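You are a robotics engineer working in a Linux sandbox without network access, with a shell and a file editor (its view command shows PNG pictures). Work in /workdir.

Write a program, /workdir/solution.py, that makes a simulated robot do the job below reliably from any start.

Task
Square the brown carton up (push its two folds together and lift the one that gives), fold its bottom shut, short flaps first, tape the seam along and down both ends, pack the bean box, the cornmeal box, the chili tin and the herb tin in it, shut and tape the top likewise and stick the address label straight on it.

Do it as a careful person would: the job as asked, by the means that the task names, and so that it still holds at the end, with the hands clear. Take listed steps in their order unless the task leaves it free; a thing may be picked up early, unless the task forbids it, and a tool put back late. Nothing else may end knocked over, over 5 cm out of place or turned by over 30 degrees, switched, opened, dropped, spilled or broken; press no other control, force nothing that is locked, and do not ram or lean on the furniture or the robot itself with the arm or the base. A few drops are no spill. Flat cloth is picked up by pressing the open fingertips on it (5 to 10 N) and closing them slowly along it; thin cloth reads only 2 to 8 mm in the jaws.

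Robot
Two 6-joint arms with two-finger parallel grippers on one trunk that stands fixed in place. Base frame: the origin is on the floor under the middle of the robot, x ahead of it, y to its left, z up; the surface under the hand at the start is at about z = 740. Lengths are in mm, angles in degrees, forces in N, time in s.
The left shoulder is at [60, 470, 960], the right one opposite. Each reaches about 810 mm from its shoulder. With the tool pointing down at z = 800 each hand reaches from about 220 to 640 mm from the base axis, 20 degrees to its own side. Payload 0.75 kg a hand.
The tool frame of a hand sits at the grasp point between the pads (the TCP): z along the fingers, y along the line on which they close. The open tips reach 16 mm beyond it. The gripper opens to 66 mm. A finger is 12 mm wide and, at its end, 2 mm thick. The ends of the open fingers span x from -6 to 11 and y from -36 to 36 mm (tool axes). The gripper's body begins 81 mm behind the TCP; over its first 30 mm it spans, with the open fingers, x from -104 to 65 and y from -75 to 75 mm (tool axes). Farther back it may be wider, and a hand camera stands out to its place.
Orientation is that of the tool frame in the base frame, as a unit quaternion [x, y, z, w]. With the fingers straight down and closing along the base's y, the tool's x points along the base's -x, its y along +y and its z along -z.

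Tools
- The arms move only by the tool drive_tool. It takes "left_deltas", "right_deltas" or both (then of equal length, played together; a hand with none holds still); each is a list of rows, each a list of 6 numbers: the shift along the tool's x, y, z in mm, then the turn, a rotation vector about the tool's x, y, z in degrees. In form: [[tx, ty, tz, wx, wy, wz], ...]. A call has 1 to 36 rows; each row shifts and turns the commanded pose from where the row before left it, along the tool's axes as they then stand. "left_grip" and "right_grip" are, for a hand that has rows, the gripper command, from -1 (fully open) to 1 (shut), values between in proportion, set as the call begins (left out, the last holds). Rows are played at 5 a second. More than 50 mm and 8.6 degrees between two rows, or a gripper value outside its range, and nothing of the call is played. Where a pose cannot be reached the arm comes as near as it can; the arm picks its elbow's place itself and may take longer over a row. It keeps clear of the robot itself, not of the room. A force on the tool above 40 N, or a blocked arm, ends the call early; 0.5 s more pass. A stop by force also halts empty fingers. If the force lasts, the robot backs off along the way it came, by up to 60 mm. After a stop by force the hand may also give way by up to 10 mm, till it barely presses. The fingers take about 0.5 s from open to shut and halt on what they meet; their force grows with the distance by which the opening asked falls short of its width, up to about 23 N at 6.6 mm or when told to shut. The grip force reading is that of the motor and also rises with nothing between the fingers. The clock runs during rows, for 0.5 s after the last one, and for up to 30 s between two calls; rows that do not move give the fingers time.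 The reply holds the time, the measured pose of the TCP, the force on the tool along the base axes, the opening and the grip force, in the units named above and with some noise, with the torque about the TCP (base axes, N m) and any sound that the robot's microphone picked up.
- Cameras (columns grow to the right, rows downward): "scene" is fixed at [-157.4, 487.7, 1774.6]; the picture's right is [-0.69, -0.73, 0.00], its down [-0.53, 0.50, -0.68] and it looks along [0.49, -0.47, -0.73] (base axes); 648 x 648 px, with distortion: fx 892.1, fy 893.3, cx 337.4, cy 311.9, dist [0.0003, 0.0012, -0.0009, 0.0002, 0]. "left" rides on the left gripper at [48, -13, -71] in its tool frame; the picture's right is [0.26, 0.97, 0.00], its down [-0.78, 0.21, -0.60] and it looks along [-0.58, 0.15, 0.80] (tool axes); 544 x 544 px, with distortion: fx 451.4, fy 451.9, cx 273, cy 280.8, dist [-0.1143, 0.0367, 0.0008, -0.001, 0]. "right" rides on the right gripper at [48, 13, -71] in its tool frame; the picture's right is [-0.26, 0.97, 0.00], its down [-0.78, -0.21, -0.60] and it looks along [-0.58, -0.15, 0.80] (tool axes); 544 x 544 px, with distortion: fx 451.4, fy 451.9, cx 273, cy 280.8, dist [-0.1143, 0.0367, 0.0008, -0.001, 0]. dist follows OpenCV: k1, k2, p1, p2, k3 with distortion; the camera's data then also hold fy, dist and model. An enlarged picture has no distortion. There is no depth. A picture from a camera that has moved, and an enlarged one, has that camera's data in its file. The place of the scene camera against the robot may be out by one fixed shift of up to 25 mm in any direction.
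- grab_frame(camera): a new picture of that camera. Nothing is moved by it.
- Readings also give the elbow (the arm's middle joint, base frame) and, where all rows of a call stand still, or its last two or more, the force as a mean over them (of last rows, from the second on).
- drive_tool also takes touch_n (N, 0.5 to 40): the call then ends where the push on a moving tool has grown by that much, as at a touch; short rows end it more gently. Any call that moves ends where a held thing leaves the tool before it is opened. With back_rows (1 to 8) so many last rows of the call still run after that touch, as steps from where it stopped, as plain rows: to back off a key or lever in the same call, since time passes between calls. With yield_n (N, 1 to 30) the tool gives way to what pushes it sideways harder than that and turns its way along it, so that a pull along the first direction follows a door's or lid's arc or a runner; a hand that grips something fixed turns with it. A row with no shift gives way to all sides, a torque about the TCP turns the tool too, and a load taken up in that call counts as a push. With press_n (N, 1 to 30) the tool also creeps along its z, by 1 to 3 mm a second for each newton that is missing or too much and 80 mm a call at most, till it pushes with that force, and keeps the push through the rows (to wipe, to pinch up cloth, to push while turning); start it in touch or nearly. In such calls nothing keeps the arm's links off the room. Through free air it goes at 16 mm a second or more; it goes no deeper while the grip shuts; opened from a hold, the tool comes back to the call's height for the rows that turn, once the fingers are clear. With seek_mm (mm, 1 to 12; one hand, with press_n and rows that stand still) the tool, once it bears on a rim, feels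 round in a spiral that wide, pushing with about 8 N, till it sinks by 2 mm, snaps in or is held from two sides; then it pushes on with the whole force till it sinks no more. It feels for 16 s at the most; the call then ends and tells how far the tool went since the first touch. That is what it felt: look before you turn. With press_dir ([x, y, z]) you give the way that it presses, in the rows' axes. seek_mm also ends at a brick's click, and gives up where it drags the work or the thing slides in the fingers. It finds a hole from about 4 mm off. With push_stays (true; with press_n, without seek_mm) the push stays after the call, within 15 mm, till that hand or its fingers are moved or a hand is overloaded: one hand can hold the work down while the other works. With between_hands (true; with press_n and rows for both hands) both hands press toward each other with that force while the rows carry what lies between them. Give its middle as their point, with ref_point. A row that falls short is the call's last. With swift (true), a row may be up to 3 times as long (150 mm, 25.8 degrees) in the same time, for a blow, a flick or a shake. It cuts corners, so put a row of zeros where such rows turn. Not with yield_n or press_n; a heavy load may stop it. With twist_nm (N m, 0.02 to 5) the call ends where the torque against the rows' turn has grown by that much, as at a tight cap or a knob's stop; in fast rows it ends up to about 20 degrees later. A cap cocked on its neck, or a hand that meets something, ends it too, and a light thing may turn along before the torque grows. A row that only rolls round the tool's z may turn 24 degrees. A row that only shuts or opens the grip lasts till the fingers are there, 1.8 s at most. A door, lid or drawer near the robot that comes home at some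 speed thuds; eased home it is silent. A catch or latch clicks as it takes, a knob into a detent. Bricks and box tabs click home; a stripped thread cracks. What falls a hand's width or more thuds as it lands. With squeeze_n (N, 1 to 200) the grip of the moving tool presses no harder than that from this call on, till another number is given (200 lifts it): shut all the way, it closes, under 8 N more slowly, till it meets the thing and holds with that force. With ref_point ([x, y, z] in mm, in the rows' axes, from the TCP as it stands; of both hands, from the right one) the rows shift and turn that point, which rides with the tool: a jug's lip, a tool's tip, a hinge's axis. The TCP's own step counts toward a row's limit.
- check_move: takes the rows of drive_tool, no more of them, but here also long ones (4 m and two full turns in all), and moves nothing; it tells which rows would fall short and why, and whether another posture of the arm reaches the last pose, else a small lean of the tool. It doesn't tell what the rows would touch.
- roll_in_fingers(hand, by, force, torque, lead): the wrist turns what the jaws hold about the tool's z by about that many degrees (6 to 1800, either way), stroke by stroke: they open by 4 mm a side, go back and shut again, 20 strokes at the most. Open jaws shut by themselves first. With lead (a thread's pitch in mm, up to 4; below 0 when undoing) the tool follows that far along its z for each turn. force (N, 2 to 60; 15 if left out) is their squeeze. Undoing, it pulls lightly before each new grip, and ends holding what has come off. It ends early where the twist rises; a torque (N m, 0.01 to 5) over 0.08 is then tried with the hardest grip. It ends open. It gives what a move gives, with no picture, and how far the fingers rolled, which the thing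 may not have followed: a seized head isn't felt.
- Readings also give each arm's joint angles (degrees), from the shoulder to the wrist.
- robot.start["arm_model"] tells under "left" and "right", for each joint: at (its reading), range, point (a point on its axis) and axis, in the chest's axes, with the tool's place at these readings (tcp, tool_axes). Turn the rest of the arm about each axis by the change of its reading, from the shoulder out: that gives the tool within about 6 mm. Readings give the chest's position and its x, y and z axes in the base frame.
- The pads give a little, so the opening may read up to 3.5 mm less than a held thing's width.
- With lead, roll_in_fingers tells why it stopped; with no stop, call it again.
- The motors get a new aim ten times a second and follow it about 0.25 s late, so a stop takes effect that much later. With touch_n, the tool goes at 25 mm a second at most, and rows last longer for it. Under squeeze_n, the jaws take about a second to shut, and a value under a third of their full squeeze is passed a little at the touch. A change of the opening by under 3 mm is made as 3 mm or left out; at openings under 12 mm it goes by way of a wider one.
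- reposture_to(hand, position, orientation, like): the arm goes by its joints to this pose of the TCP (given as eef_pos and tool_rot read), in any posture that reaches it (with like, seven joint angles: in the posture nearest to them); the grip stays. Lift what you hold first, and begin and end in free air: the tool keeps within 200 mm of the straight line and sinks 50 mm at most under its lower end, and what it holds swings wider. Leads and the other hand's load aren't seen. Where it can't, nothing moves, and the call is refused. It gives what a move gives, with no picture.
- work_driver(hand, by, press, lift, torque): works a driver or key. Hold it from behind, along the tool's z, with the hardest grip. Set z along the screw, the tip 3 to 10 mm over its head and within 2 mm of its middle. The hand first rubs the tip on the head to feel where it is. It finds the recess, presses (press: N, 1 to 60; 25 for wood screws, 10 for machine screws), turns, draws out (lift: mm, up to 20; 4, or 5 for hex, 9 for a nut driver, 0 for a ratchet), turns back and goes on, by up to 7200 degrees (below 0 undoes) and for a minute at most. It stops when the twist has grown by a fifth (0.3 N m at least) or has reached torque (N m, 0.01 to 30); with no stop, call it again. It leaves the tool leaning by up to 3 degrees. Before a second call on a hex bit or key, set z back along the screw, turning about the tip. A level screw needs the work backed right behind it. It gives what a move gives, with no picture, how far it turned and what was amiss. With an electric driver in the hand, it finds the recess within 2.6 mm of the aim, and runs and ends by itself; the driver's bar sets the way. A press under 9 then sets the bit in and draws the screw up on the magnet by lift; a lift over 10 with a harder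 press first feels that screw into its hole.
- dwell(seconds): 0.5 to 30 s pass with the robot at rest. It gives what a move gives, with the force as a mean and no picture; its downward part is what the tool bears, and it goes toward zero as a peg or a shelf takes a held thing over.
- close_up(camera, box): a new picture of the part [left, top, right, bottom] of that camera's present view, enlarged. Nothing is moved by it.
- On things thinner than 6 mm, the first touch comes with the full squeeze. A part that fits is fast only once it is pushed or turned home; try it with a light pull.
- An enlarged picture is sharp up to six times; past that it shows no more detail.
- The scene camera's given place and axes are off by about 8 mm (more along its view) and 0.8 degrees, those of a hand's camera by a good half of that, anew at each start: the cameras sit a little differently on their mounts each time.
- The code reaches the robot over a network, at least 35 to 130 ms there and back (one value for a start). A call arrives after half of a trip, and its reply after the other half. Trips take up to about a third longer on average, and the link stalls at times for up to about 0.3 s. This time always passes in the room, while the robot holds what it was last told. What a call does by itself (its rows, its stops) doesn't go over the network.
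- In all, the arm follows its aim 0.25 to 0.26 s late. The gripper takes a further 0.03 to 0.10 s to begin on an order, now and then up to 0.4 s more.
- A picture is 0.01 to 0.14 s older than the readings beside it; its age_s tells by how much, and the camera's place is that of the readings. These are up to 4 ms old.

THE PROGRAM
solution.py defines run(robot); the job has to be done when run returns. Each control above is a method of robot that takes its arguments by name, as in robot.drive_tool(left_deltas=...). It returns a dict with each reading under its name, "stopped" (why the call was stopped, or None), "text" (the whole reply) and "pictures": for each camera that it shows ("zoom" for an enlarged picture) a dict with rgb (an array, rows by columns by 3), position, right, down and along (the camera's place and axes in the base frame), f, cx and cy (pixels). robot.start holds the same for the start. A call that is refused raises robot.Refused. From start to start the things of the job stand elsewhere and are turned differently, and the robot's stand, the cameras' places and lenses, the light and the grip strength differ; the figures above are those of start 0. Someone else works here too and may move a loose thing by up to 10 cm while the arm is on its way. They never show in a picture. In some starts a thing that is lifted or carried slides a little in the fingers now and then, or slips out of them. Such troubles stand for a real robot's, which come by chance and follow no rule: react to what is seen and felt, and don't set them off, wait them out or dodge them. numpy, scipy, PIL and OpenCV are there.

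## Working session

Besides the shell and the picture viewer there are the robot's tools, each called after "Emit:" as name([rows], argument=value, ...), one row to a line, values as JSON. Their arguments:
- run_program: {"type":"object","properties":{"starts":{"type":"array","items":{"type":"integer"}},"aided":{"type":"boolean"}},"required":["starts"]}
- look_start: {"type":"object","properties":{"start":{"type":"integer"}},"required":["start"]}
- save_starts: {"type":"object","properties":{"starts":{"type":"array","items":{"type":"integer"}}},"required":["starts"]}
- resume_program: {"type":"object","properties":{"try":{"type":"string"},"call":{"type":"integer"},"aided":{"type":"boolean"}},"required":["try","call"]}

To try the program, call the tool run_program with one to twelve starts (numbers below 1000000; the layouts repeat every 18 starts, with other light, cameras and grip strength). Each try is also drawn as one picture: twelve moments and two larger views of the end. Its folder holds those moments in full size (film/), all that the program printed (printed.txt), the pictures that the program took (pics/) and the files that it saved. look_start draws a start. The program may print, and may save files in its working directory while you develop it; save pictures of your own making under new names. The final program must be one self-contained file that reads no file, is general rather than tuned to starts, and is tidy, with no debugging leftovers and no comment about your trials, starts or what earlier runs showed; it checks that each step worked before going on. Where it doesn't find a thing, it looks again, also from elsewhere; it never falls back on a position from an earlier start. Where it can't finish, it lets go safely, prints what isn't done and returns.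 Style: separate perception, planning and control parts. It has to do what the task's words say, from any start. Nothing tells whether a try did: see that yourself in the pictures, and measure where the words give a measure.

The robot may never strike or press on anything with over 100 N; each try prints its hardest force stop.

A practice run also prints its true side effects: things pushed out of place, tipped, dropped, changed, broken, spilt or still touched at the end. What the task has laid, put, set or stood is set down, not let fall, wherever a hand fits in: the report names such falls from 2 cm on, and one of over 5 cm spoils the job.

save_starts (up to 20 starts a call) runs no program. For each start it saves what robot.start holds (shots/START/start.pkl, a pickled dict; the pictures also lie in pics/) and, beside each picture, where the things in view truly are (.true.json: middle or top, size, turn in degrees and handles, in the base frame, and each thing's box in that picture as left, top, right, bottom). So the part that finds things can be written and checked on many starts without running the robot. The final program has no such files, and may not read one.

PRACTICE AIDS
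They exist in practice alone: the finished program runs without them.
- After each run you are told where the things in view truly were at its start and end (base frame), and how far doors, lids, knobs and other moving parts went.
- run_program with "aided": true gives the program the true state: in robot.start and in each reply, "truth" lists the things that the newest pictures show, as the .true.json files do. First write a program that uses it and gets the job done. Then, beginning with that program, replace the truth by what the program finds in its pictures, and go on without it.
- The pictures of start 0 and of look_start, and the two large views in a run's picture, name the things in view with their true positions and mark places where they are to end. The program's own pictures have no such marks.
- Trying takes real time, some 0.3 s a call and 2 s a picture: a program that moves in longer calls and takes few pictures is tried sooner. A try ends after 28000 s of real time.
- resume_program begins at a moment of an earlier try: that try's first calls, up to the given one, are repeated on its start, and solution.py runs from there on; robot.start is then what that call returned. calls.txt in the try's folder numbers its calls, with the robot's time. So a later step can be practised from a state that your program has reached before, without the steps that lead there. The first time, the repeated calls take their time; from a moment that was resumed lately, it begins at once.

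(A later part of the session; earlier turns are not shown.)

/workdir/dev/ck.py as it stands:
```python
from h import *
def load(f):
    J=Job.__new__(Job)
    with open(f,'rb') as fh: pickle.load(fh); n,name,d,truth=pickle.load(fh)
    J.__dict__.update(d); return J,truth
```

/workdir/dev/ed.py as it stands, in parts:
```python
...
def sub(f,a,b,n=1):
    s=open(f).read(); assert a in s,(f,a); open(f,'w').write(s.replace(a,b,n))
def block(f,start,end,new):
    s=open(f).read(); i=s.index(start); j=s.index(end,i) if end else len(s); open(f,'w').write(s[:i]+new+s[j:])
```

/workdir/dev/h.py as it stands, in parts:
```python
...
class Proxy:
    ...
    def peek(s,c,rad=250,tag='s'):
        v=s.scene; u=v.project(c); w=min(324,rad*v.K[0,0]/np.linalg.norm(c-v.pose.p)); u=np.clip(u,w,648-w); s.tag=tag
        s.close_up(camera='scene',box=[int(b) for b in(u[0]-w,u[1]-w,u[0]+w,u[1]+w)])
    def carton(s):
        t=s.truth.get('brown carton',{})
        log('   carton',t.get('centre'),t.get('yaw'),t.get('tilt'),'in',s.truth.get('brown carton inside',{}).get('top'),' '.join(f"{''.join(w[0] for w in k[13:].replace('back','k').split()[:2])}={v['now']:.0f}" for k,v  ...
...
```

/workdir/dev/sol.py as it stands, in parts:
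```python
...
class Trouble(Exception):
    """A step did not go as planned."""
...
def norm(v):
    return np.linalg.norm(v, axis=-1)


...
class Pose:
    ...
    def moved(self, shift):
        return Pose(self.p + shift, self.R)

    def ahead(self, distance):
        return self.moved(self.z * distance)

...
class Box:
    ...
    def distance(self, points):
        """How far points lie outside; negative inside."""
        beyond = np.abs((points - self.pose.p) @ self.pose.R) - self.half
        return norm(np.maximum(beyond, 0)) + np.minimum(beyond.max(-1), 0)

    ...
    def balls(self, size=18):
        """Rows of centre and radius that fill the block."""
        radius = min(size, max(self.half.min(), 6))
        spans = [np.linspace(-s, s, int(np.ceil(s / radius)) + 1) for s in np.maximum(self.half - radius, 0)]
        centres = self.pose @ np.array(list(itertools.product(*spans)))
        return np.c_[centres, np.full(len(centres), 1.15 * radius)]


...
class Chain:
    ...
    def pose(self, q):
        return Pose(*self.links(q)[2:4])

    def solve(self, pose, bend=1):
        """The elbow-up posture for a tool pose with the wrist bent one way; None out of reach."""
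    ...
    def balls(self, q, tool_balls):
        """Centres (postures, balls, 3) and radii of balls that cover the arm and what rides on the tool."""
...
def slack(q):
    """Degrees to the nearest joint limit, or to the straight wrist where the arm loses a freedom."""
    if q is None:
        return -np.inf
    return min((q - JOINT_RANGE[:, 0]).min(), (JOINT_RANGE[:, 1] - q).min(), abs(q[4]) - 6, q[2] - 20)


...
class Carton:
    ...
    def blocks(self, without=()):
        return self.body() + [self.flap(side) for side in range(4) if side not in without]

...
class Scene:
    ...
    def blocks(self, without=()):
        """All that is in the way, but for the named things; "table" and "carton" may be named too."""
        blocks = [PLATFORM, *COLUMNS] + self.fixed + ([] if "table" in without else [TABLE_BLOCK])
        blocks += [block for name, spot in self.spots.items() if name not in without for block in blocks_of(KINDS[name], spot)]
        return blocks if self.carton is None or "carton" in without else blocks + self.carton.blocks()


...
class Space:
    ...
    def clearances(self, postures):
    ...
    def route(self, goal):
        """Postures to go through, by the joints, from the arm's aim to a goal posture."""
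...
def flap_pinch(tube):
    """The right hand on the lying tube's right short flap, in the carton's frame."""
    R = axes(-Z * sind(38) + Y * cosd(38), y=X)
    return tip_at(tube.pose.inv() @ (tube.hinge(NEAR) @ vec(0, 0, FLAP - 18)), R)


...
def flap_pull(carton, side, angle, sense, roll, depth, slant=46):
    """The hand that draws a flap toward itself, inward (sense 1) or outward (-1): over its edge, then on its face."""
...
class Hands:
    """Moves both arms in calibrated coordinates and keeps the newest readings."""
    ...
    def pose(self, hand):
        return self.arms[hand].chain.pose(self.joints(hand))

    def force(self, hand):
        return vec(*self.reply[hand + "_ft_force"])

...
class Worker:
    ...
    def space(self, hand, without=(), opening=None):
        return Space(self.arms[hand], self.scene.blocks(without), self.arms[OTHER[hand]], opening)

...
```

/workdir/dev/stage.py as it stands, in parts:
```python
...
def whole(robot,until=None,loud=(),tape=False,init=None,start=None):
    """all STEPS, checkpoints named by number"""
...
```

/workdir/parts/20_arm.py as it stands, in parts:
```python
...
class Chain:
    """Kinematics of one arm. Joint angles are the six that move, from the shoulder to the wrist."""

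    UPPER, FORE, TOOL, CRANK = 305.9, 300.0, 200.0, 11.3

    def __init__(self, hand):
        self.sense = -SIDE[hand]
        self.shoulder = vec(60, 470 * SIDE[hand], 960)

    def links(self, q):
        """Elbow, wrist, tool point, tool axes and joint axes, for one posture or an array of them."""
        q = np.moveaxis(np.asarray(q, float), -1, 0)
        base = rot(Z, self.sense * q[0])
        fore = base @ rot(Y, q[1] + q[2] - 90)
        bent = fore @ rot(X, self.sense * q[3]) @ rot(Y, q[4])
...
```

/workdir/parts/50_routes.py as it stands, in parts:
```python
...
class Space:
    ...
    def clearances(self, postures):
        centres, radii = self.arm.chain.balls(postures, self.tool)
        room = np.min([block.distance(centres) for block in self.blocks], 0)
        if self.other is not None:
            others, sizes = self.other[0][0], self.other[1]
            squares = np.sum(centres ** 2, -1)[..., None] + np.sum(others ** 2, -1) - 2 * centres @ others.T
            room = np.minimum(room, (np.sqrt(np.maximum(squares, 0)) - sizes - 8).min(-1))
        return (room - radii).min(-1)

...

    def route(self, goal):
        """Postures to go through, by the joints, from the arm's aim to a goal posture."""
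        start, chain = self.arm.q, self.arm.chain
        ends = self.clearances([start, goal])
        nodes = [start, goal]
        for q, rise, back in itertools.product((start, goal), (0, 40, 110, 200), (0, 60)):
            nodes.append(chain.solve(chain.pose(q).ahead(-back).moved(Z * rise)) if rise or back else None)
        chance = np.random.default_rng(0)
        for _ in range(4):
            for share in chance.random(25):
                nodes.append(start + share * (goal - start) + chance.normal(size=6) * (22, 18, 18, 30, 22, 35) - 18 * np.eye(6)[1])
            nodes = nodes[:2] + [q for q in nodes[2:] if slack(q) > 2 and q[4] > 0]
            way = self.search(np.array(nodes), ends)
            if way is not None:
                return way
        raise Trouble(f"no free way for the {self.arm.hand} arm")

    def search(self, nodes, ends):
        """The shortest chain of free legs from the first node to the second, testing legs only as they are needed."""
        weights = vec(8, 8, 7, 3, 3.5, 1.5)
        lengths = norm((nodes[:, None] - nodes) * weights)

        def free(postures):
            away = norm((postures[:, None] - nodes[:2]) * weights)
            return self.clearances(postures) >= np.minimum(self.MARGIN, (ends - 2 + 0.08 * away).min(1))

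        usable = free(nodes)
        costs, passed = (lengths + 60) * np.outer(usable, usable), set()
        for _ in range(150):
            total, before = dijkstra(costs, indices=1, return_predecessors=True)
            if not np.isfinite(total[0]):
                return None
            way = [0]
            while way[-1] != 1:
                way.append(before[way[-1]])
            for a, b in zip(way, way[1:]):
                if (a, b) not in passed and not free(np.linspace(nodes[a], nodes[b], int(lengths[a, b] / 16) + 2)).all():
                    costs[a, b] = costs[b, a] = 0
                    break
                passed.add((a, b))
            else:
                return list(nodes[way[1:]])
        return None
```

```bash
cd /workdir; cat > dev/t_route2.py <<'E'
from ck import *
import glob
def explain(sp,q):
    c,r=sp.arm.chain.balls(q,sp.tool); c=c[0]
    d=np.array([b.distance(c)-r for b in sp.blocks]); i,j=np.unravel_index(d.argmin(),d.shape)
    return f'clear {sp.clearances(q)[0]:.1f} block {i} {sp.blocks[i].pose.p} ball {j}/{len(r)} {c[j]} {d.min():.1f}'
for s in (3,4,5,8):
    J,t=load(glob.glob(f'/workdir/runs/099_start{s}/ck_*04stand.pkl')[0])
    a=J.arms['right']; J.arms['left'].q=PARKED; tube=J.scene.carton
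    goal=a.chain.solve((tube.pose@flap_pinch(tube)).ahead(-40)); sp=J.space('right',(),40)
    t0=time.time()
    try: w=sp.route(goal); print(s,'ok',np.array(w))
    except Trouble as e: print(s,e)
    print(time.time()-t0)
E
./py dev/t_route2.py; grep -A40 "CK 135" runs/099_start3/log.txt | cut -c1-200 | head -30
```

```text
3 no free way for the right arm
1.4177625179290771
4 no free way for the right arm
1.4700074195861816
5 no free way for the right arm
1.4165587425231934
8 no free way for the right arm
1.4872303009033203
== CK 135 before 04stand t=274.6
  RETRY no free way for the right arm ['stand:1729', 'travel:1413', 'route:844']
  RETRY no free way for the right arm ['stand:1729', 'travel:1413', 'route:844']
  RETRY no free way for the right arm ['stand:1729', 'travel:1413', 'route:844']
TROUBLE stand no free way for the right arm ['attempt:1592', 'stand:1729', 'travel:1413', 'route:844']
   carton [394.0, -209.0, 742.0] -88.0 0 in [350.0, -211.0, 818.0] kb=0 kt=0 kw=88 fb=0 ft=0 lb=0 lt=0 lw=92 rb=0 rt=0 rw=92
   est [ 343.7 -209.3  818.5] yaw 92.0 corner 91.4 [0. 0. 0. 0.]
real time 344 cpu 31
```

```bash
cd /workdir; cat >> dev/t_route2.py <<'E'
    if s==3:
        ch=a.chain
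        for back,rise in ((60,0),(60,40),(60,110),(60,200),(0,110)):
            q=ch.solve(ch.pose(goal).ahead(-back).moved(Z*rise)); print(back,rise,q,slack(q),explain(sp,q) if q is not None else '')
        q=ch.solve(ch.pose(goal).ahead(-60))
        for u in np.linspace(0,1,6): print('   ',explain(sp,goal+(q-goal)*u))
        for u in np.linspace(0,1,9): print('   >',explain(sp,q+(a.q-q)*u))
E
./py dev/t_route2.py
```

```text
3 no free way for the right arm
1.4217369556427002
60 0 [ 73.7 -28.9 156.1 -48.9  50.9 103. ] 21.87709258715182 clear 36.5 block 25 [ 305.9 -208.8  895.2] ball 11/47 [ 231.2 -303.   902.3] 36.5
60 40 [ 73.7 -35.3 150.8 -43.   59.   92.8] 27.180440984125852 clear 45.2 block 2 [  60. -470.  925.] ball 0/47 [  40.8 -535.7 1112.6] 45.2
60 110 [ 73.7 -40.7 139.6 -38.   71.7  80.9] 38.430113292284034 clear 40.8 block 2 [  60. -470.  925.] ball 0/47 [  36.8 -549.2 1105.5] 40.8
60 200 [ 73.7 -40.8 122.4 -35.9  85.6  70.4] 40.3850263530169 clear 40.8 block 2 [  60. -470.  925.] ball 0/47 [  36.7 -549.4 1105.4] 40.8
0 110 [ 61.1 -33.9 145.3 -40.5  54.4  79.3] 32.69949578248577 clear 46.2 block 2 [  60. -470.  925.] ball 0/47 [  28.8 -526.6 1114.2] 46.2
    clear 10.7 block 25 [ 305.9 -208.8  895.2] ball 17/47 [ 251.3 -296.3  887.7] 10.7
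    clear 11.1 block 25 [ 305.9 -208.8  895.2] ball 15/47 [ 253.8 -297.8  885.7] 11.1
    clear 13.0 block 25 [ 305.9 -208.8  895.2] ball 13/47 [ 253.8 -299.2  885.8] 13.0
    clear 17.7 block 25 [ 305.9 -208.8  895.2] ball 11/47 [ 250.6 -300.4  887.1] 17.7
    clear 25.7 block 25 [ 305.9 -208.8  895.2] ball 11/47 [ 241.6 -301.4  895.3] 25.7
    clear 36.5 block 25 [ 305.9 -208.8  895.2] ball 11/47 [ 231.2 -303.   902.3] 36.5
   > clear 36.5 block 25 [ 305.9 -208.8  895.2] ball 11/47 [ 231.2 -303.   902.3] 36.5
   > clear 34.3 block 25 [ 305.9 -208.8  895.2] ball 11/47 [ 238.8 -306.5  916.8] 34.3
   > clear 41.3 block 25 [ 305.9 -208.8  895.2] ball 11/47 [ 242.3 -309.4  931.5] 41.3
   > clear 51.8 block 2 [  60. -470.  925.] ball 0/47 [  35.7 -512.8 1119.8] 51.8
   > clear 51.9 block 2 [  60. -470.  925.] ball 0/47 [  32.8 -510.4 1119.9] 51.9
   > clear 52.1 block 2 [  60. -470.  925.] ball 0/47 [  30.1 -507.7 1120.1] 52.1
   > clear 52.3 block 2 [  60. -470.  925.] ball 0/47 [  27.7 -504.9 1120.3] 52.3
   > clear 52.4 block 2 [  60. -470.  925.] ball 0/47 [  25.6 -501.9 1120.4] 52.4
   > clear 52.6 block 2 [  60. -470.  925.] ball 0/47 [  23.7 -498.8 1120.6] 52.6
4 no free way for the right arm
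1.4950900077819824
5 no free way for the right arm
1.4724311828613281
8 no free way for the right arm
1.4775116443634033
```

```bash
cd /workdir; cat > dev/t_route3.py <<'E'
from ck import *
import glob
def explain(sp,q):
    c,r=sp.arm.chain.balls(q,sp.tool); c=c[0]
    d=np.array([b.distance(c)-r for b in sp.blocks]); i,j=np.unravel_index(d.argmin(),d.shape)
    return f'clear {sp.clearances(q)[0]:.1f} block {i} {sp.blocks[i].pose.p} ball {j}/{len(r)} {c[j]} {d.min():.1f}'
if __name__=='__main__':
  J,t=load(glob.glob(f'/workdir/runs/099_start6/ck_*12unspread.pkl')[0])
  a=J.arms['left']; K=J.scene.carton; print(K.upper,K.pose.p)
  pose=flap_pull(K,LEFT,K.upper[LEFT],1,-1,0,-35).moved(Y*35)
  goal=a.chain.solve(pose); sp=J.space('left',(),0); print(a.q,goal,J.arms['right'].q); print(explain(sp,a.q)); print(explain(sp,goal)); ch=a.chain
  for back,rise in ((25,0),(60,0),(0,40),(60,40),(60,110),(60,200),(0,110)):
            q=ch.solve(ch.pose(goal).ahead(-back).moved(Z*rise)); print(back,rise,q,slack(q),explain(sp,q) if q is not None else '')
  print({k:v.p for k,v in J.scene.spots.items()})
E
./py dev/t_route3.py; grep -B25 -m1 "RETRY no free" runs/099_start7/log.txt | cut -c1-200 | tail -12;  grep -B25 -m1 "RETRY no free" runs/099_start1/log.txt | cut -c1-200 | tail -12; cat dev/rep.py
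```

```text
[ 78.1 -25.7  76.7 -30.9] [ 416.2 -172.3  842.8]
[ 50.5   7.  100.4  34.3  47.9  -7.1] [45.7 41.  65.4 32.2 53.2 26.9] [  41.3   21.5   58.3  -15.9   94.2 -125.6]
clear 50.7 block 1 [ 60. 470. 925.] ball 0/47 [  93.5  429.3 1118.7] 50.7
clear 21.4 block 1 [ 60. 470. 925.] ball 0/47 [ 152.9  374.7 1061.8] 21.4
25 0 [44.6 37.7 67.5 32.1 54.9 26.6] 32.34529044736708 clear 21.7 block 1 [ 60. 470. 925.] ball 0/47 [ 150.4  381.  1069.4] 21.7
60 0 [42.8 33.3 69.5 31.8 57.7 26.4] 36.67296598589169 clear 23.3 block 1 [ 60. 470. 925.] ball 0/47 [ 146.7  389.6 1078.7] 23.3
0 40 [45.7 38.8 61.6 30.1 58.4 30.7] 31.19486350717162 clear 21.5 block 1 [ 60. 470. 925.] ball 0/47 [ 150.1  377.6 1066.8] 21.5
60 40 [42.8 31.8 64.3 29.9 63.5 30.3] 38.166813850721965 clear 24.2 block 1 [ 60. 470. 925.] ball 0/47 [ 144.4  391.8 1081.7] 24.2
60 110 [42.8 32.  50.5 27.4 75.4 37.2] 30.546852026681464 clear 24.1 block 1 [ 60. 470. 925.] ball 0/47 [ 144.7  391.5 1081.3] 24.1
60 200 None -inf 
0 110 [45.7 37.4 50.6 27.2 69.2 37.3] 30.591318267179147 clear 21.7 block 1 [ 60. 470. 925.] ball 0/47 [ 148.3  379.4 1069.9] 21.7
{'label': array([557.7, 133.4, 740. ]), 'tape gun': array([ 530.4, -582.4,  740. ])}
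== CK 67 before 01make_room t=146.3
   find blue [325.7  -5.7 740. ] 0.5 score 1.39
   find green [467.5  44.3 740. ] 0.0 score 1.32
   find yellow [576.4  22.5 740. ] -19.1 score 1.34
   carton [436.0, -179.0, 742.0] -114.0 0 in [395.0, -161.0, 818.0] kb=0 kt=0 kw=178 fb=0 ft=0 lb=0 lt=0 lw=2 rb=-0 rt=-0 rw=2
   est [ 438.4 -179.2  740. ] -114.1
== CK 114 before 02place_flat t=231.8
   find brown [ 438.4 -179.2  740. ] -24.0 score 0.56
   fit [ 438.  -178.2  -24.6] +- [0.4 0.6 0.2] 0.78
   find brown [ 399.6 -124.2  740. ] -11.0 score 0.53
   fit [ 400.3 -125.1  -10.9] +- [0.5 0.4 0.2] 0.74
  RETRY no free way for the right arm ['place_flat:1653', 'travel:1413', 'route:844']
   carton [365.0, -216.0, 742.0] -77.0 0 in [322.0, -227.0, 818.0] kb=0 kt=0 kw=178 fb=0 ft=0 lb=0 lt=0 lw=2 rb=-0 rt=-0 rw=2
   est [ 374.8 -214.   740. ] -77.0
== CK 67 before 01make_room t=139.9
   find blue [525.7  15.  740. ] -4.6 score 1.41
   find yellow [261.8  -5.7 740. ] 2.2 score 1.24
   find green [438.9  95.7 740. ] 0.0 score 1.3
  RETRY no free way for the left arm ['make_room:1626', '<genexpr>:1626', 'bring:1555', 'shift:1547', 'set_down:1530', 'travel:1413', 'route:844']
"""rep.py run first last: readings of calls"""
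import sys,pickle,glob,numpy as np
np.set_printoptions(precision=1,suppress=True,linewidth=200)
def replies(run):
    f=open(glob.glob(f'/workdir/runs/{run}*/replies.pkl')[0],'rb'); out={}
    while True:
        try: n,r=pickle.load(f); out[n]=r
        except EOFError: return out
if __name__=='__main__':
    R=replies(sys.argv[1]); hs=sys.argv[4:] or ['left','right']
    for n in range(int(sys.argv[2]),int(sys.argv[3])+1):
        r=R.get(n)
        if r and 'left_eef_pos' in r: print(n,r['time'],*[f"{h[0]} {np.round(r[h+'_eef_pos']).astype(int)} F{np.round(r[h+'_ft_force']).astype(int)} op {r[h+'_opening']} g {r[h+'_grip_force']}" for h in hs],r.get('heard') or '',(r.get('stopped') or '')[:80])
```

```bash
cd /workdir; cat > /tmp/e.py <<'E'
import sys; sys.path.insert(0,'dev')
from ed import *
f='parts/50_routes.py'
sub(f,'''        room = np.min([block.distance(centres) for block in self.blocks], 0)
''','''        room = np.min([block.distance(centres) for block in self.blocks], 0)
        room[:, :Chain.SHOULDER_BALLS] = np.inf
''')
block(f,'    def route(self, goal):','        usable = free(nodes)','''    def route(self, goal):
        """Postures to go through, by the joints, from the arm's aim to a goal posture.

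        Near its ends a route may be as tight as they are. Where no roomy one is found, a tighter one has to do.
        """
        start, chain = self.arm.q, self.arm.chain
        ends = self.clearances([start, goal])
        nodes = [start, goal]
        for q, rise, back in itertools.product((start, goal), (0, 40, 110, 200), (0, 25, 60)):
            nodes.append(chain.solve(chain.pose(q).ahead(-back).moved(Z * rise)) if rise or back else None)
        chance = np.random.default_rng(0)
        for margin, widening in ((self.MARGIN, 0.08),) * 2 + ((self.MARGIN, 0.035),) * 2 + ((16, 0.02), (12, 0.01), (8, 0)):
            for share, spread in zip(np.clip(chance.uniform(-0.2, 1.2, 25), 0, 1), chance.uniform(0.3, 1.4, 25)):
                stray = chance.normal(size=6) * (22, 18, 18, 30, 22, 35) - 18 * np.eye(6)[1]
                nodes.append(start + share * (goal - start) + spread * stray)
            nodes = nodes[:2] + [q for q in nodes[2:] if slack(q) > 2 and q[4] > 0]
            way = self.search(np.array(nodes), ends, margin, widening)
            if way is not None:
                return way
        raise Trouble(f"no free way for the {self.arm.hand} arm")

    def search(self, nodes, ends, margin, widening):
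        """The shortest chain of free legs from the first node to the second, testing legs only as they are needed."""
        weights = vec(8, 8, 7, 3, 3.5, 1.5)
        lengths = norm((nodes[:, None] - nodes) * weights)

        def free(postures):
            away = norm((postures[:, None] - nodes[:2]) * weights)
            return self.clearances(postures) >= np.minimum(margin, (ends - 2 + widening * away).min(1))

''')
sub('parts/20_arm.py','''    UPPER, FORE, TOOL, CRANK = 305.9, 300.0, 200.0, 11.3
''','''    UPPER, FORE, TOOL, CRANK = 305.9, 300.0, 200.0, 11.3
    # So many of the balls that cover the arm lie so near its shoulder that only the other arm can meet them.
    SHOULDER_BALLS = 2
''')
E
cat dev/ed.py; python3 /tmp/e.py; ./build; sed -n 1,200p parts/50_routes.py | sed -n 48,80p; ./py dev/t_route2.py 2>&1 | grep -v "clear"; ./py dev/t_route3.py | head -4
```

```text
import re
def sub(f,a,b,n=1):
    s=open(f).read(); assert a in s,(f,a); open(f,'w').write(s.replace(a,b,n))
def block(f,start,end,new):
    s=open(f).read(); i=s.index(start); j=s.index(end,i) if end else len(s); open(f,'w').write(s[:i]+new+s[j:])
                nodes.append(start + share * (goal - start) + spread * stray)
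            nodes = nodes[:2] + [q for q in nodes[2:] if slack(q) > 2 and q[4] > 0]
            way = self.search(np.array(nodes), ends, margin, widening)
            if way is not None:
                return way
        raise Trouble(f"no free way for the {self.arm.hand} arm")

    def search(self, nodes, ends, margin, widening):
        """The shortest chain of free legs from the first node to the second, testing legs only as they are needed."""
        weights = vec(8, 8, 7, 3, 3.5, 1.5)
        lengths = norm((nodes[:, None] - nodes) * weights)

        def free(postures):
            away = norm((postures[:, None] - nodes[:2]) * weights)
            return self.clearances(postures) >= np.minimum(margin, (ends - 2 + widening * away).min(1))

        usable = free(nodes)
        costs, passed = (lengths + 60) * np.outer(usable, usable), set()
        for _ in range(150):
            total, before = dijkstra(costs, indices=1, return_predecessors=True)
            if not np.isfinite(total[0]):
                return None
            way = [0]
            while way[-1] != 1:
                way.append(before[way[-1]])
            for a, b in zip(way, way[1:]):
                if (a, b) not in passed and not free(np.linspace(nodes[a], nodes[b], int(lengths[a, b] / 16) + 2)).all():
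                    costs[a, b] = costs[b, a] = 0
                    break
                passed.add((a, b))
            else:
                return list(nodes[way[1:]])
        return None
3 ok [[ 73.7 -28.9 156.1 -48.9  50.9 103. ]
 [ 66.1 -20.8 157.7 -58.3  40.6 109.2]
 [ 61.1 -14.  158.  -68.5  34.6 117.3]]
0.16235637664794922
4 ok [[ 71.6 -30.  157.1 -49.3  49.1 100.8]
 [ 64.  -21.4 158.5 -59.5  38.7 107.8]
 [ 59.1 -14.3 158.7 -70.6  32.8 116.8]]
0.15900301933288574
5 ok [[ 74.5 -31.4 158.  -48.1  52.6 103.9]
 [ 66.2 -23.  159.8 -57.7  41.5 109.8]
 [ 60.8 -15.9 160.2 -68.4  35.  118.2]]
0.16104769706726074
8 ok [[ 72.9 -24.7 154.2 -50.   50.2 106.2]
 [ 65.9 -16.9 155.6 -59.4  40.8 112.6]
 [ 61.3 -10.6 155.8 -69.1  35.4 120.2]]
0.15286993980407715
[ 78.1 -25.7  76.7 -30.9] [ 416.2 -172.3  842.8]
[ 50.5   7.  100.4  34.3  47.9  -7.1] [45.7 41.  65.4 32.2 53.2 26.9] [  41.3   21.5   58.3  -15.9   94.2 -125.6]
clear 125.2 block 1 [ 60. 470. 925.] ball 0/47 [  93.5  429.3 1118.7] 50.7
clear 30.1 block 1 [ 60. 470. 925.] ball 0/47 [ 152.9  374.7 1061.8] 21.4
```

```bash
cd /workdir; sed -i 's/for _ in range(150):/for _ in range(400):/' parts/50_routes.py; grep -A60 "CK .* before 06" runs/099_start10/log.txt | cut -c1-220; ./py dev/rep.py 099_start10 238 252 right
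```

```text
== CK 154 before 06fold_longs t=333.1
   fit [ 385.3 -102.9   -6.6   88.6   88.1   51.4   88.    71.4] +- [ 0.9  0.5  0.4  0.8 12.   2.2 12.   2.7] 0.81
   fit [ 385.2 -102.    -6.8   88.7   89.9   88.7   89.4   87.8] +- [ 0.5  0.4  0.4  0.5 12.   3.4 11.8  2.3] 0.83
   carton [399.0, -26.0, 866.0] 173.0 90 in [390.0, -102.0, 911.0] kb=90 kt=-2 kw=92 fb=90 ft=4 lb=90 lt=-0 lw=88 rb=90 rt=0 rw=88
   est [ 385.2 -102.   916.5] yaw -6.8 corner 88.7 [89.9 88.7 89.4 87.8]
== CK 179 before 07tape t=399.1
   find red [ 536.  -578.4  740. ] 6.4 score 1.64
  at -40 slant 37 rock -13 tcp [-192   29   -6] roller [121  22 -49] tilt -5 yaw -1 e [-1  7 -4] Mz -0.93 F [ 4 -1 -8] 24.6 [ 390 -104]
  at -12 slant 36 rock -16 tcp [-192   29   -5] roller [122  19 -19] tilt -5 yaw -2 e [ 1  6 -9] Mz -1.11 F [ 8 -2 -7] 25.6 [ 389 -105]
  roll F  -44(1) -40 -36 -32 -28(2) -24 -20 -16 -12(1) -8 -4 0 4(1) 8 12
  at 89 slant 37 rock -5 tcp [-195   31   -8] roller [89 34 16] tilt -7 yaw 3 e [-5  8  7] Mz -0.40 F [ 4  3 13] 22.4 [ 389 -105]
  at 83 slant 39 rock -6 tcp [-196   31   -8] roller [88 34 17] tilt -9 yaw 4 e [-5  9  7] Mz -0.44 F [ 5  2 14] 22.4 [ 389 -105]
  at 71 slant 40 rock -6 tcp [-195   31   -8] roller [79 33 17] tilt -9 yaw 4 e [-1  4  3] Mz -0.51 F [ 4  0 12] 22.4 [ 389 -105]
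  at 59 slant 40 rock -6 tcp [-196   31   -8] roller [58 35 16] tilt -9 yaw 3 e [-3  4  3] Mz -0.45 F [ 5  1 13] 22.4 [ 389 -105]
  at 53 slant 40 rock -7 tcp [-196   32   -9] roller [55 35 16] tilt -9 yaw 3 e [-2  4  2] Mz -0.43 F [ 4  0 14] 22.4 [ 389 -105]
  at 47 slant 40 rock -6 tcp [-196   31   -8] roller [46 36 16] tilt -9 yaw 3 e [-3  5  1] Mz -0.43 F [ 4  0 13] 22.4 [ 389 -105]
  roll T  89(-9) 89 89 83 77(-5) 71 65 59 53(-2) 47
   find red [ 548.8 -568.   740. ] 8.9 score 1.45
  STOP 243 stopped in row 13 (right hand): the held thing left the tool; the commanded pose is now the measured one
  RETRY stopped in row 13 (right hand): the held thing left the tool; the commanded pose is now the measured one ['tape:1964', 'take_gun:1844', 'move:1317', 'play:1338']
  STOP 246 stopped in row 6 (right hand): the force on the tool passed its limit at 40 N (the readings are from after the stop); the commanded pose is now the measured one
TROUBLE tape stopped in row 6 (right hand): the force on the tool passed its limit at 40 N (the readings are from after the stop); the commanded pose is now the measured one ['attempt:1591', 'rc:51', 'recover:1606', 'put
   carton [399.0, -30.0, 866.0] 173.0 90 in [391.0, -107.0, 911.0] kb=83 kt=-2 kw=93 fb=82 ft=1 lb=90 lt=-0 lw=87 rb=90 rt=0 rw=87
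   est [ 385.2 -102.   916.5] yaw -6.8 corner 88.7 [89.9 88.7 89.4 87.8]
real time 589 cpu 31
239 477.1 r [ 317 -579  841] F[ 0 -1  2] op 47.7 g 0.2  
240 478.1 r [ 315 -578  838] F[ 0 -1  0] op 47.7 g 0.1  
241 480.0 r [ 355 -572  761] F[-2  1  2] op 47.7 g 0.1  
242 481.6 r [ 355 -571  761] F[-2  1  2] op 21.8 g 33.0  
243 484.9 r [ 367 -570  889] F[0 1 0] op 0.0 g 25.7 thud stopped in row 13 (right hand): the held thing left the tool; the commanded pose
244 485.7 r [ 367 -571  889] F[-1  0 -1] op 0.0 g 25.5  
245 486.6 r [ 364 -572  874] F[1 0 2] op 0.0 g 25.8  
246 488.9 r [ 374 -575  813] F[1 0 2] op 0.0 g 25.6  stopped in row 6 (right hand): the force on the tool passed its limit at 40 N (t
```

```bash
cd /workdir; cat parts/55_moves.py
```

```text
# ======================================================================================================================
# Planning: tool poses for each kind of move
# ======================================================================================================================

def tip_at(point, R, offset=(0, 0, 0)):
    """The tool pose that puts the shut fingers' tip, or a point at an offset from it, on a point."""
    return Pose(point - R @ (FINGERTIP + offset), R)


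def pressing(pose, force):
    return Push(pose, np.asarray(force, float), pose @ FINGERTIP)


def gazes(hand, target, azimuth, tilt, distance):
    """Tool poses that show a target to the hand's camera from about one direction, each with its cost."""
    for swing, nod, farther, roll in itertools.product((0, -25, 25), (0, -12, 12, 24), (0, -60, 60), range(0, 360, 30)):
        along = lean(rot(Z, azimuth + swing) @ X, tilt + nod)
        camera = Pose(target - along * (distance + farther), axes(along, x=rot(Z, roll) @ X) @ rot(X, -8))
        yield abs(swing) + 2 * abs(nod) + abs(farther) / 2, camera @ camera_mount(hand).inv()


def goods_grasp(turn, slant, depth):
    """The hand across a box or tin, in that thing's frame, slanted along it."""
    return tip_at(Z * (GOODS_HEIGHT - depth), rot(Z, turn) @ rot(Y, slant) @ axes(-Z, y=Y))


def hover(grasp):
    """Short of a grasp, where the hand's camera shows the thing between the fingers."""
    return grasp @ Pose((30, 0, -90))


def flat_drag(spot, along, turn):
    """The shut right hand upright on the flat carton, at a place between its folds."""
    return tip_at(spot @ vec(0, along, 2 * CARD), spot.R @ axes(lean(Y, 6), x=rot(Z, turn) @ X))


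def fold_stop(spot, corner):
    """The shut left hand with its tip on the table against the left fold; it leans out as the wall rises."""
    R = spot.R @ axes(lean(-Y, np.interp(corner, (40, 85), (27, 42))), x=-X)
    return tip_at(spot @ vec(0, HALF_LENGTH + 2, 1), R)


def right_fold(spot, corner):
    return spot @ vec(0, -HALF_LENGTH - 2 * HALF_WIDTH * cosd(corner), CARD + 2 * HALF_WIDTH * sind(corner))


def fold_hook(spot, corner):
    """The open right hand with its outer finger behind the right fold."""
    hang = np.interp(corner, (12, 45), (0, 6))
    return tip_at(right_fold(spot, corner) - Z * hang, spot.R @ axes(lean(Y, 15), x=-X), (0, -FULL_OPENING / 2, 0))


def top_drag(spot, corner):
    """The open right hand with its inner fingertip on the lying tube's upper wall."""
    R = spot.R @ axes(lean(Y, np.interp(corner, (88, 108), (4, -4))), x=-X)
    return tip_at(right_fold(spot, corner) + spot.R @ vec(0, 63, CARD), R, (0, FULL_OPENING / 2 + 1, 0))


def flap_pinch(tube):
    """The right hand on the lying tube's right short flap, in the carton's frame."""
    R = axes(-Z * sind(38) + Y * cosd(38), y=X)
    return tip_at(tube.pose.inv() @ (tube.hinge(NEAR) @ vec(0, 0, FLAP - 18)), R)


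def turning_up(tube, goal):
    """Frames that take the carton from lying to standing. Its far edge stays on the table while its weight would skew it."""
    middle, frames = Pose(-Z * WALL / 2), []
    first, last = (tube.pose @ middle).p, (goal.pose @ middle).p
    for share in np.linspace(0, 1, 13)[1:]:
        R = rot(Z, share * wrap(goal.pose.yaw - tube.pose.yaw)) @ tube.pose.R @ rot(X, 90 * share)
        frame = Pose(first + share * (last - first), R) @ middle.inv()
        lowest = np.vstack(Carton(frame, tube.corner).solids())[:, 2].min()
        frames.append(frame.moved(Z * (TABLE + np.interp(share, (0.65, 0.85), (-1, 15)) - lowest)))
    return frames


def finger_back(point, toward, angle, overhang, roll):
    """The shut hand, leaning toward a level direction, with its lower finger's back on a point short of the tip."""
    R = axes(lean(toward, angle), x=roll * np.cross(toward, Z))
    under = -unit(toward) * cosd(angle) - Z * sind(angle)
    return tip_at(point - under * (FINGER_SLOPE * overhang + 2), R, (0, 0, -overhang))


def flap_pull(carton, side, angle, sense, roll, depth, slant=46):
    """The hand that draws a flap toward itself, inward (sense 1) or outward (-1): over its edge, then on its face."""
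    hinge = carton.hinge(side)
    flap = hinge @ Pose(R=rot(Y, -sense * angle))
    toward = rot(Z, np.interp(angle, (50, 90), (-15, 0)) * (side == NEAR)) @ (sense * hinge.x)
    if angle <= 62:
        return finger_back(flap @ vec(2 * sense, 0, FLAP) - Z * depth, toward, slant, 25, roll)
    return finger_back(flap @ vec(sense, 0, FLAP - 25) - Z * depth, toward,
                       np.interp(angle, (62, 90, 120), (slant, 30, 5)), 0, roll)


def flap_push(carton, side, angle, depth):
    """The hand that pushes a long flap shut from outside."""
    along, roll = (-40, 1) if side == LEFT else (25, -1)
    edge = carton.hinge(side) @ Pose(R=rot(Y, -angle)) @ vec(2, 0, FLAP) + carton.pose.x * along
    return finger_back(edge - Z * depth, -carton.hinge(side).x, np.interp(angle, (0, 30, 60, 85), (86, 78, 72, 66)),
                       np.interp(angle, (0, 50, 85), (25, 22, 12)), roll)


def seam_hold(carton, height):
    """The shut right hand with its tip across the seam, so that it keeps both long flaps down."""
    return finger_back(carton.pose @ vec(25, 14, CARD / 2 + height), carton.pose.y, 54, 0, -1)


def short_flap_hold(carton, height):
    """The open right hand with one fingertip on each short flap."""
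    R = carton.pose.R @ rot(Z, 10) @ axes(lean(X, 22), x=Y)
    return tip_at(carton.pose @ vec(46, -27, height), R, (0, np.sign(R[2, 1]) * (FULL_OPENING / 2 + 1), 0))


def straddle(carton, along, height):
    """The open left hand with one fingertip on each long flap."""
    toward = carton.pose.R @ rot(Z, -30 if along < 0 else -60) @ X
    return tip_at(carton.pose @ vec(along, 0, CARD / 2 + height), axes(lean(toward, 45), x=-toward), (5.5, 0, 0))


# The tool in the gun's frame: as it takes the handle, and amid the few degrees that the held gun can swing through.
GUN_GRASP = Pose((-184, 32.6, -9), axes(lean(X, 30), x=-X))
GUN_HELD = Pose((-185, 33.5, -12), axes(lean(X, 32.5), x=-X))
GUN_WEIGHT, GUN_CENTRE, ROLLER = 4.4, vec(-120, 45, 0), 12.0
# For each face that is taped: how steeply the handle stands, and how far the gun has swung sideways by then.
GUN_STANCES = {FAR: (92, 3), TOP: (76, -4), NEAR: (20, -9)}


def gun_at(carton, face, along, height, force=(0, 0)):
    """The hand that holds the roller on the seam's line, for a face of the carton.

    force is the roller's push along the seam and upward. The gun rocks in the fingers under it, so the hand turns on by as
    much. It also leans a little to the side from which the pressed roller rights itself, and stays above the platform.
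    """
    pitch, swung = GUN_STANCES[face]
    if face == NEAR:
        pitch += max(0, 815 - carton.pose.p[2] - height) / 5
    R = rot(Z, (carton.corner - 90) * (face != TOP)) @ axes(-Y, x=X * cosd(pitch) - Z * sind(pitch)) @ rot(Y, 2)
    gun = carton.pose @ Pose((along, -swung, height), R)
    hand, push = gun @ GUN_HELD, carton.pose.R @ vec(force[0], 0, force[1])
    torque = (np.cross(gun.p - hand.p, push) + np.cross(gun @ GUN_CENTRE - hand.p, GUN_WEIGHT * Z)) @ hand.z / 1000
    return Push(hand.turned(hand.z, np.sign(torque) * np.interp(abs(torque), (0, 0.55, 1.3), (0, 3.5, 17))), push, gun.p)


def wall_clamp(spot, hand, gap, roll):
    """The shut hand with its tip low on a long wall of the carton that stands on a spot; roll turns it about itself."""
    out = SIDE[hand] * Y
    R = spot.R @ axes(-out * cosd(12) - Z * sind(12), x=X * sind(roll) - Z * cosd(roll))
    return tip_at(spot @ (out * (HALF_WIDTH + CARD + gap) + Z * (FLAP + 13)), R)


# For each of the goods: how far along the carton it goes, and on which side.
PACKING = {"bean box": (-47, 1), "cornmeal box": (-47, -1), "chili tin": (50, 1), "herb tin": (50, -1)}


def packing_grasps(name):
    """The shallow grasps with which the gripper fits into the carton."""
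    return [goods_grasp(turn, slant, 15) for slant in (10, -25) for turn in range(0, 360, GOODS[name].period or 30)]


def packing_pose(carton, name, grasp):
    """The hand as it sets a box or tin into the carton: on its inner edge, the wrist leaning toward the carton's middle."""
    along, side = PACKING[name]
    edge = Pose((along, side * 13, 2 - WALL), rot(X, side * 16))
    return carton.pose @ edge @ level(0, side * GOODS_WIDTH / 2, 0, -heading(along * grasp.z)) @ grasp


def label_pinch(frame, along, height):
    """The left hand on the label's free end, closing across its faces; frame lies amid the label."""
    return tip_at(frame @ vec(along, 0, height), frame.R @ rot(Y, 36) @ rot(Z, -15) @ axes(X, y=Z))


def dab(frame, along, height):
    """The shut right hand with its tip on the label, amid which frame lies."""
    return tip_at(frame @ vec(along, 0, height), frame.R @ axes(lean(vec(-0.3, 1, 0), 25), x=-Y))
```

```bash
cd /workdir; for s in 10 13 6; do echo "== $s"; grep -E "CK|carton \[" runs/099_start$s/log.txt | cut -c1-150 | sed -n 7,18p; done; grep -A8 "CK .* before 06" runs/099_start13/log.txt | cut -c1-160
```

```text
== 10
   carton [370.0, -205.0, 742.0] -89.0 0 in [325.0, -206.0, 818.0] kb=0 kt=0 kw=88 fb=0 ft=0 lb=-0 lt=-0 lw=92 rb=0 rt=0 rw=92
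== CK 120 before 04stand t=242.1
   carton [393.0, -76.0, 866.0] 174.0 90 in [385.0, -152.0, 911.0] kb=-0 kt=0 kw=92 fb=0 ft=1 lb=-0 lt=-0 lw=88 rb=0 rt=0 rw=88
== CK 134 before 05fold_shorts t=269.8
   carton [394.0, -79.0, 866.0] 175.0 90 in [387.0, -155.0, 911.0] kb=-0 kt=0 kw=92 fb=0 ft=1 lb=83 lt=-0 lw=88 rb=83 rt=0 rw=88
== CK 154 before 06fold_longs t=333.1
   carton [399.0, -26.0, 866.0] 173.0 90 in [390.0, -102.0, 911.0] kb=90 kt=-2 kw=92 fb=90 ft=4 lb=90 lt=-0 lw=88 rb=90 rt=0 rw=88
== CK 179 before 07tape t=399.1
   carton [399.0, -30.0, 866.0] 173.0 90 in [391.0, -107.0, 911.0] kb=83 kt=-2 kw=93 fb=82 ft=1 lb=90 lt=-0 lw=87 rb=90 rt=0 rw=87
== 13
   carton [366.0, -210.0, 742.0] -91.0 0 in [322.0, -209.0, 818.0] kb=0 kt=0 kw=88 fb=0 ft=0 lb=-0 lt=-0 lw=92 rb=0 rt=0 rw=92
== CK 104 before 04stand t=217.1
   carton [394.0, -66.0, 866.0] 175.0 90 in [387.0, -142.0, 911.0] kb=-0 kt=-0 kw=92 fb=0 ft=1 lb=-0 lt=-0 lw=88 rb=0 rt=0 rw=88
== CK 118 before 05fold_shorts t=244.7
   carton [388.0, -67.0, 866.0] 174.0 90 in [381.0, -144.0, 911.0] kb=-0 kt=-0 kw=93 fb=0 ft=1 lb=85 lt=-0 lw=87 rb=82 rt=0 rw=87
== CK 138 before 06fold_longs t=308.5
   carton [389.0, -22.0, 866.0] 174.0 90 in [381.0, -98.0, 911.0] kb=90 kt=-1 kw=92 fb=90 ft=5 lb=90 lt=-0 lw=88 rb=90 rt=0 rw=88
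== CK 163 before 07tape t=375.2
   carton [384.0, -22.0, 866.0] 176.0 90 in [378.0, -98.0, 911.0] kb=90 kt=-1 kw=92 fb=90 ft=2 lb=90 lt=-0 lw=88 rb=90 rt=0 rw=88
== 6
   carton [344.0, -209.0, 742.0] -91.0 0 in [300.0, -208.0, 818.0] kb=0 kt=0 kw=88 fb=0 ft=0 lb=-0 lt=-0 lw=92 rb=0 rt=0 rw=92
== CK 123 before 04stand t=248.9
   carton [389.0, -80.0, 866.0] 174.0 90 in [381.0, -157.0, 911.0] kb=-0 kt=0 kw=91 fb=0 ft=2 lb=-0 lt=-0 lw=89 rb=1 rt=0 rw=89
== CK 137 before 05fold_shorts t=276.9
   carton [387.0, -81.0, 866.0] 173.0 90 in [378.0, -157.0, 911.0] kb=-0 kt=0 kw=93 fb=0 ft=0 lb=82 lt=-0 lw=87 rb=84 rt=0 rw=87
== CK 157 before 06fold_longs t=339.7
   carton [390.0, -32.0, 866.0] 174.0 90 in [383.0, -109.0, 911.0] kb=90 kt=-2 kw=92 fb=90 ft=0 lb=90 lt=0 lw=88 rb=90 rt=-0 rw=88
== CK 182 before 07tape t=406.2
   carton [389.0, -30.0, 866.0] 175.0 90 in [382.0, -107.0, 911.0] kb=90 kt=-1 kw=92 fb=90 ft=2 lb=90 lt=0 lw=88 rb=90 rt=-0 rw=88
== CK 311 before 08flip t=568.0
   carton [417.0, -95.0, 792.0] -2.0 90 in [414.0, -172.0, 748.0] kb=90 kt=-1 kw=92 fb=90 ft=-0 lb=90 lt=0 lw=88 rb=90 rt=-0 rw=88
== CK 331 before 09spread t=611.9
== CK 138 before 06fold_longs t=308.5
   fit [375.7 -98.2  -6.   88.6  87.8  50.8  87.8  81.2] +- [ 0.9  0.5  0.4  0.7 11.9  2.2 12.   7.4] 0.63
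   fit [375.7 -98.5  -6.4  88.   90.   92.5  89.1  90.1] +- [ 0.5  0.4  0.4  0.5 11.8  4.3 11.6  2.7] 0.86
   carton [389.0, -22.0, 866.0] 174.0 90 in [381.0, -98.0, 911.0] kb=90 kt=-1 kw=92 fb=90 ft=5 lb=90 lt=-0 lw=88 rb=90 rt=0 rw=88
   est [375.7 -98.5 916.5] yaw -6.4 corner 88.0 [90.  92.5 89.1 90.1]
== CK 163 before 07tape t=375.2
   find red [ 530.4 -481.6  740. ] 5.4 score 1.69
  at -40 slant 32 rock -13 tcp [-182   31   -7] roller [122   0 -41] tilt -1 yaw -2 e [ 1  3 -6] Mz -1.05 F [ 9 -1 -8] 24.2 [381 -98]
  at -12 slant 32 rock -14 tcp [-181   31   -6] roller [122   0 -10] tilt -1 yaw -2 e [ 1  3 -8] Mz -0.99 F [ 7  0 -7] 24.2 [381 -98]
```

```bash
cd /workdir; cat > dev/exp.py <<'E'
from tp import *
def spy(P,J):
    H=J.hands; mv=Hands.move
    def move(s,goals,*a,**k):
        mv(s,goals,*a,**k); fr=traceback.extract_stack()[-2]
        if fr.name in SPY:
            P.peek(J.scene.carton.pose.p,230); log('  after',fr.lineno,list(goals),*[H.force(h).round() for h in goals]); P.carton()
    Hands.move=move
SPY=('fold_longs','hold_down')
def run(robot):
    whole(robot,tape=True,until=7,init=spy)
E
grep -n "" runs/099_start6/calls.txt | sed -n 155,160p | cut -c1-120
```

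```text
155:155 338.1 s grab_frame
156:156 338.7 s close_up
157:157 339.7 s dwell
158:158 347.6 s drive_tool
159:159 348.6 s drive_tool
160:160 350.2 s drive_tool
```

Emit:
resume_program(try="099_start6", call=157, aided=true)

```text
start 6: the program ran to its end; ended at 407 s after 34 calls; force stops 0; side effects: parcel back bottom is still touched; parcel front bottom is still touched; picture: runs/100_start6/film.png
truly, at the start (base frame, mm): brown carton middle [348.0, -165.0, 742.0], turned -91.0 degrees; bean box middle [293.0, 29.0, 760.0], turned 0.0 degrees; brown carton inside top [304.0, -164.0, 818.0], turned -91.0 degrees; cornmeal box middle [432.0, 4.0, 760.0], turned 0.0 degrees; chili tin middle [451.0, 149.0, 760.0], turned 173.0 degrees; herb tin middle [284.0, 175.0, 760.0], turned 56.0 degrees; address label middle [556.0, 135.0, 815.0], turned -112.0 degrees; brown carton left wall middle [349.0, -130.0, 748.0], turned to 2.0 degrees (shut 90.0, open 0.0); brown carton left bottom flap middle [264.0, -128.0, 748.0], turned to 0.0 degrees (shut 90.0, open 0.0); brown carton front bottom flap middle [260.0, -163.0, 742.0], turned to 0.0 degrees (shut 90.0, open 0.0); brown carton left top flap middle [434.0, -132.0, 748.0], turned to 0.0 degrees (shut 90.0, open 0.0); brown carton front top flap middle [437.0, -167.0, 742.0], turned to 0.0 degrees (shut 90.0, open 0.0); brown carton back wall middle [345.0, -315.0, 751.0], turned to 178.0 degrees (shut 90.0, open 0.0); brown carton back bottom flap middle [256.0, -313.0, 751.0], turned to 0.0 degrees (shut 90.0, open 0.0); brown carton back top flap middle [433.0, -317.0, 751.0], turned to 0.0 degrees (shut 90.0, open 0.0); brown carton right wall middle [344.0, -350.0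, 744.0], turned to 2.0 degrees (shut 90.0, open 0.0)
truly, at the end (base frame, mm): brown carton middle [390.0, -32.0, 866.0], turned 174.0 degrees; bean box middle [369.0, 133.0, 760.0], turned 91.0 degrees; brown carton inside top [382.0, -108.0, 911.0], turned 174.0 degrees; cornmeal box middle [499.0, 263.0, 760.0], turned 31.0 degrees; chili tin middle [451.0, 149.0, 760.0], turned 173.0 degrees; herb tin middle [284.0, 175.0, 760.0], turned 56.0 degrees; address label middle [556.0, 135.0, 815.0], turned -112.0 degrees; brown carton right bottom flap middle [306.0, -102.0, 913.0], turned to 90.0 degrees (shut 90.0, open 0.0); brown carton back bottom flap middle [372.0, -146.0, 917.0], turned to 90.3 degrees (shut 90.0, open 0.0); brown carton front bottom flap middle [386.0, -70.0, 917.0], turned to 90.3 degrees (shut 90.0, open 0.0); brown carton right wall middle [268.0, -97.0, 866.0], turned to 87.4 degrees (shut 90.0, open 0.0); brown carton back wall middle [368.0, -184.0, 866.0], turned to 92.6 degrees (shut 90.0, open 0.0); brown carton left bottom flap middle [453.0, -114.0, 913.0], turned to 90.0 degrees (shut 90.0, open 0.0); brown carton right top flap middle [268.0, -97.0, 781.0], turned to 0.0 degrees (shut 90.0, open 0.0); brown carton left wall middle [490.0, -120.0, 866.0], turned to 87.4 degrees (shut 90.0, open 0.0); brown carton back top flap middle [368.0, -186.0, 778.0], turned to -1.9 degrees (shut 90.0, open 0.0)
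truly, parts that move: brown carton left wall turns from 90 (shut) to 0 (open) degrees: 2 at the start, 2 to 135 on the way, 87.4 at the end; brown carton left bottom flap turns from 90 (shut) to 0 (open) degrees: 0 at the start, 0 to 139.5 on the way, 90 at the end; brown carton front bottom flap turns from 90 (shut) to 0 (open) degrees: 0 at the start, 0 to 90.3 on the way, 90.3 at the end; brown carton left top flap turns from 90 (shut) to 0 (open) degrees: 0 at the start, 0 to 0 on the way, -0 at the end; brown carton front top flap turns from 90 (shut) to 0 (open) degrees: 0 at the start, -1.2 to 3 on the way, -1.2 at the end; brown carton back wall turns from 90 (shut) to 0 (open) degrees: 178 at the start, 45 to 178 on the way, 92.6 at the end; brown carton back bottom flap turns from 90 (shut) to 0 (open) degrees: 0 at the start, -1.1 to 90.3 on the way, 90.3 at the end; brown carton back top flap turns from 90 (shut) to 0 (open) degrees: 0 at the start, -2 to 2.9 on the way, -1.9 at the end
```

```bash
cd /workdir; cut -c1-170 runs/100_start6/log.txt; cat last; cd runs/100_start6; ls v*_s.jpg | tr '\n' ' '
```

```text
resumed (np.float64(0.0), '/workdir/runs/099_start6/ck_0157_06fold_longs.pkl')
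  after 1809 ['right'] [-0. -0.  2.]
   carton [387.0, -81.0, 866.0] 173.0 90 in [378.0, -157.0, 911.0] kb=-0 kt=1 kw=93 fb=0 ft=0 lb=82 lt=-0 lw=87 rb=84 rt=0 rw=87
  after 1810 ['right'] [-2.  1. 12.]
   carton [385.0, -81.0, 866.0] 174.0 90 in [377.0, -158.0, 911.0] kb=-1 kt=1 kw=92 fb=0 ft=0 lb=90 lt=-0 lw=88 rb=94 rt=0 rw=88
  after 1811 ['left'] [-4.  8.  6.]
   carton [385.0, -84.0, 866.0] 174.0 90 in [377.0, -161.0, 911.0] kb=1 kt=3 kw=93 fb=29 ft=0 lb=90 lt=-0 lw=87 rb=94 rt=0 rw=87
  after 1812 ['right'] [3. 2. 1.]
   carton [385.0, -86.0, 866.0] 174.0 90 in [377.0, -162.0, 911.0] kb=1 kt=3 kw=93 fb=28 ft=-1 lb=90 lt=-0 lw=87 rb=94 rt=0 rw=87
  after 1815 ['left'] [ 3. -6.  3.]
   carton [386.0, -40.0, 866.0] 173.0 90 in [376.0, -116.0, 911.0] kb=1 kt=-0 kw=93 fb=86 ft=-1 lb=90 lt=-0 lw=87 rb=89 rt=0 rw=87
  after 1818 ['right'] [-4. -6. 11.]
   carton [389.0, -34.0, 866.0] 175.0 90 in [382.0, -111.0, 911.0] kb=70 kt=-1 kw=93 fb=88 ft=-1 lb=90 lt=-0 lw=87 rb=89 rt=0 rw=87
  after 1820 ['left'] [-1.  1. -2.]
   carton [390.0, -33.0, 866.0] 174.0 90 in [382.0, -110.0, 911.0] kb=74 kt=-1 kw=92 fb=51 ft=-1 lb=89 lt=-0 lw=88 rb=89 rt=0 rw=88
   fit [ 380.5 -111.7   -6.5   88.2   88.    52.2   88.    86.1] +- [ 0.8  0.5  0.4  0.6 12.   2.8 12.  10.5] 0.75
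  after 1833 ['left'] [ 1. -0. 28.]
   carton [390.0, -32.0, 866.0] 174.0 90 in [382.0, -108.0, 911.0] kb=90 kt=-2 kw=92 fb=90 ft=-1 lb=90 lt=-0 lw=88 rb=90 rt=0 rw=88
  after 1823 ['right'] [ 3. -1. -1.]
   carton [390.0, -32.0, 866.0] 174.0 90 in [382.0, -108.0, 911.0] kb=90 kt=-2 kw=93 fb=90 ft=-1 lb=90 lt=-0 lw=87 rb=90 rt=0 rw=87
   fit [ 379.3 -109.8   -6.1   87.4   89.7   89.7   89.1   88.6] +- [ 0.5  0.4  0.4  0.5 12.   3.1 11.9  3.6] 0.85
   carton [390.0, -32.0, 866.0] 174.0 90 in [382.0, -108.0, 911.0] kb=90 kt=-2 kw=93 fb=90 ft=-1 lb=90 lt=-0 lw=87 rb=90 rt=0 rw=87
   est [ 379.3 -109.8  916.5] yaw -6.1 corner 87.4 [89.7 89.7 89.1 88.6]
== CK 191 before 07tape t=407.0
real time 69 cpu 2
#!/bin/bash
# last [cols size [files]]: print log of newest run and montage
d=$(ls -dt /workdir/runs/* | head -1); [ -n "$R" ] && d=/workdir/runs/$R; echo $d; cd $d; cut -c1-${W:-200} log.txt | tail -${N:-60}; tail -5 printed.txt | cut -c1-300
if [ -n "$1" ]; then c=$1; s=$2; shift; shift; /workdir/py -c "import cv2,numpy;cv2.imwrite('/workdir/pics/a.jpg',numpy.zeros((8,8),numpy.uint8))"; /workdir/py /workdir/dev/mont.py $c $s ${@:-v*.jpg} 2>/dev/null; fi
v001_s.jpg v002_s.jpg v003_s.jpg v004_s.jpg v005_s.jpg v006_s.jpg v007_s.jpg v010_s.jpg v011_s.jpg v014_s.jpg 
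```

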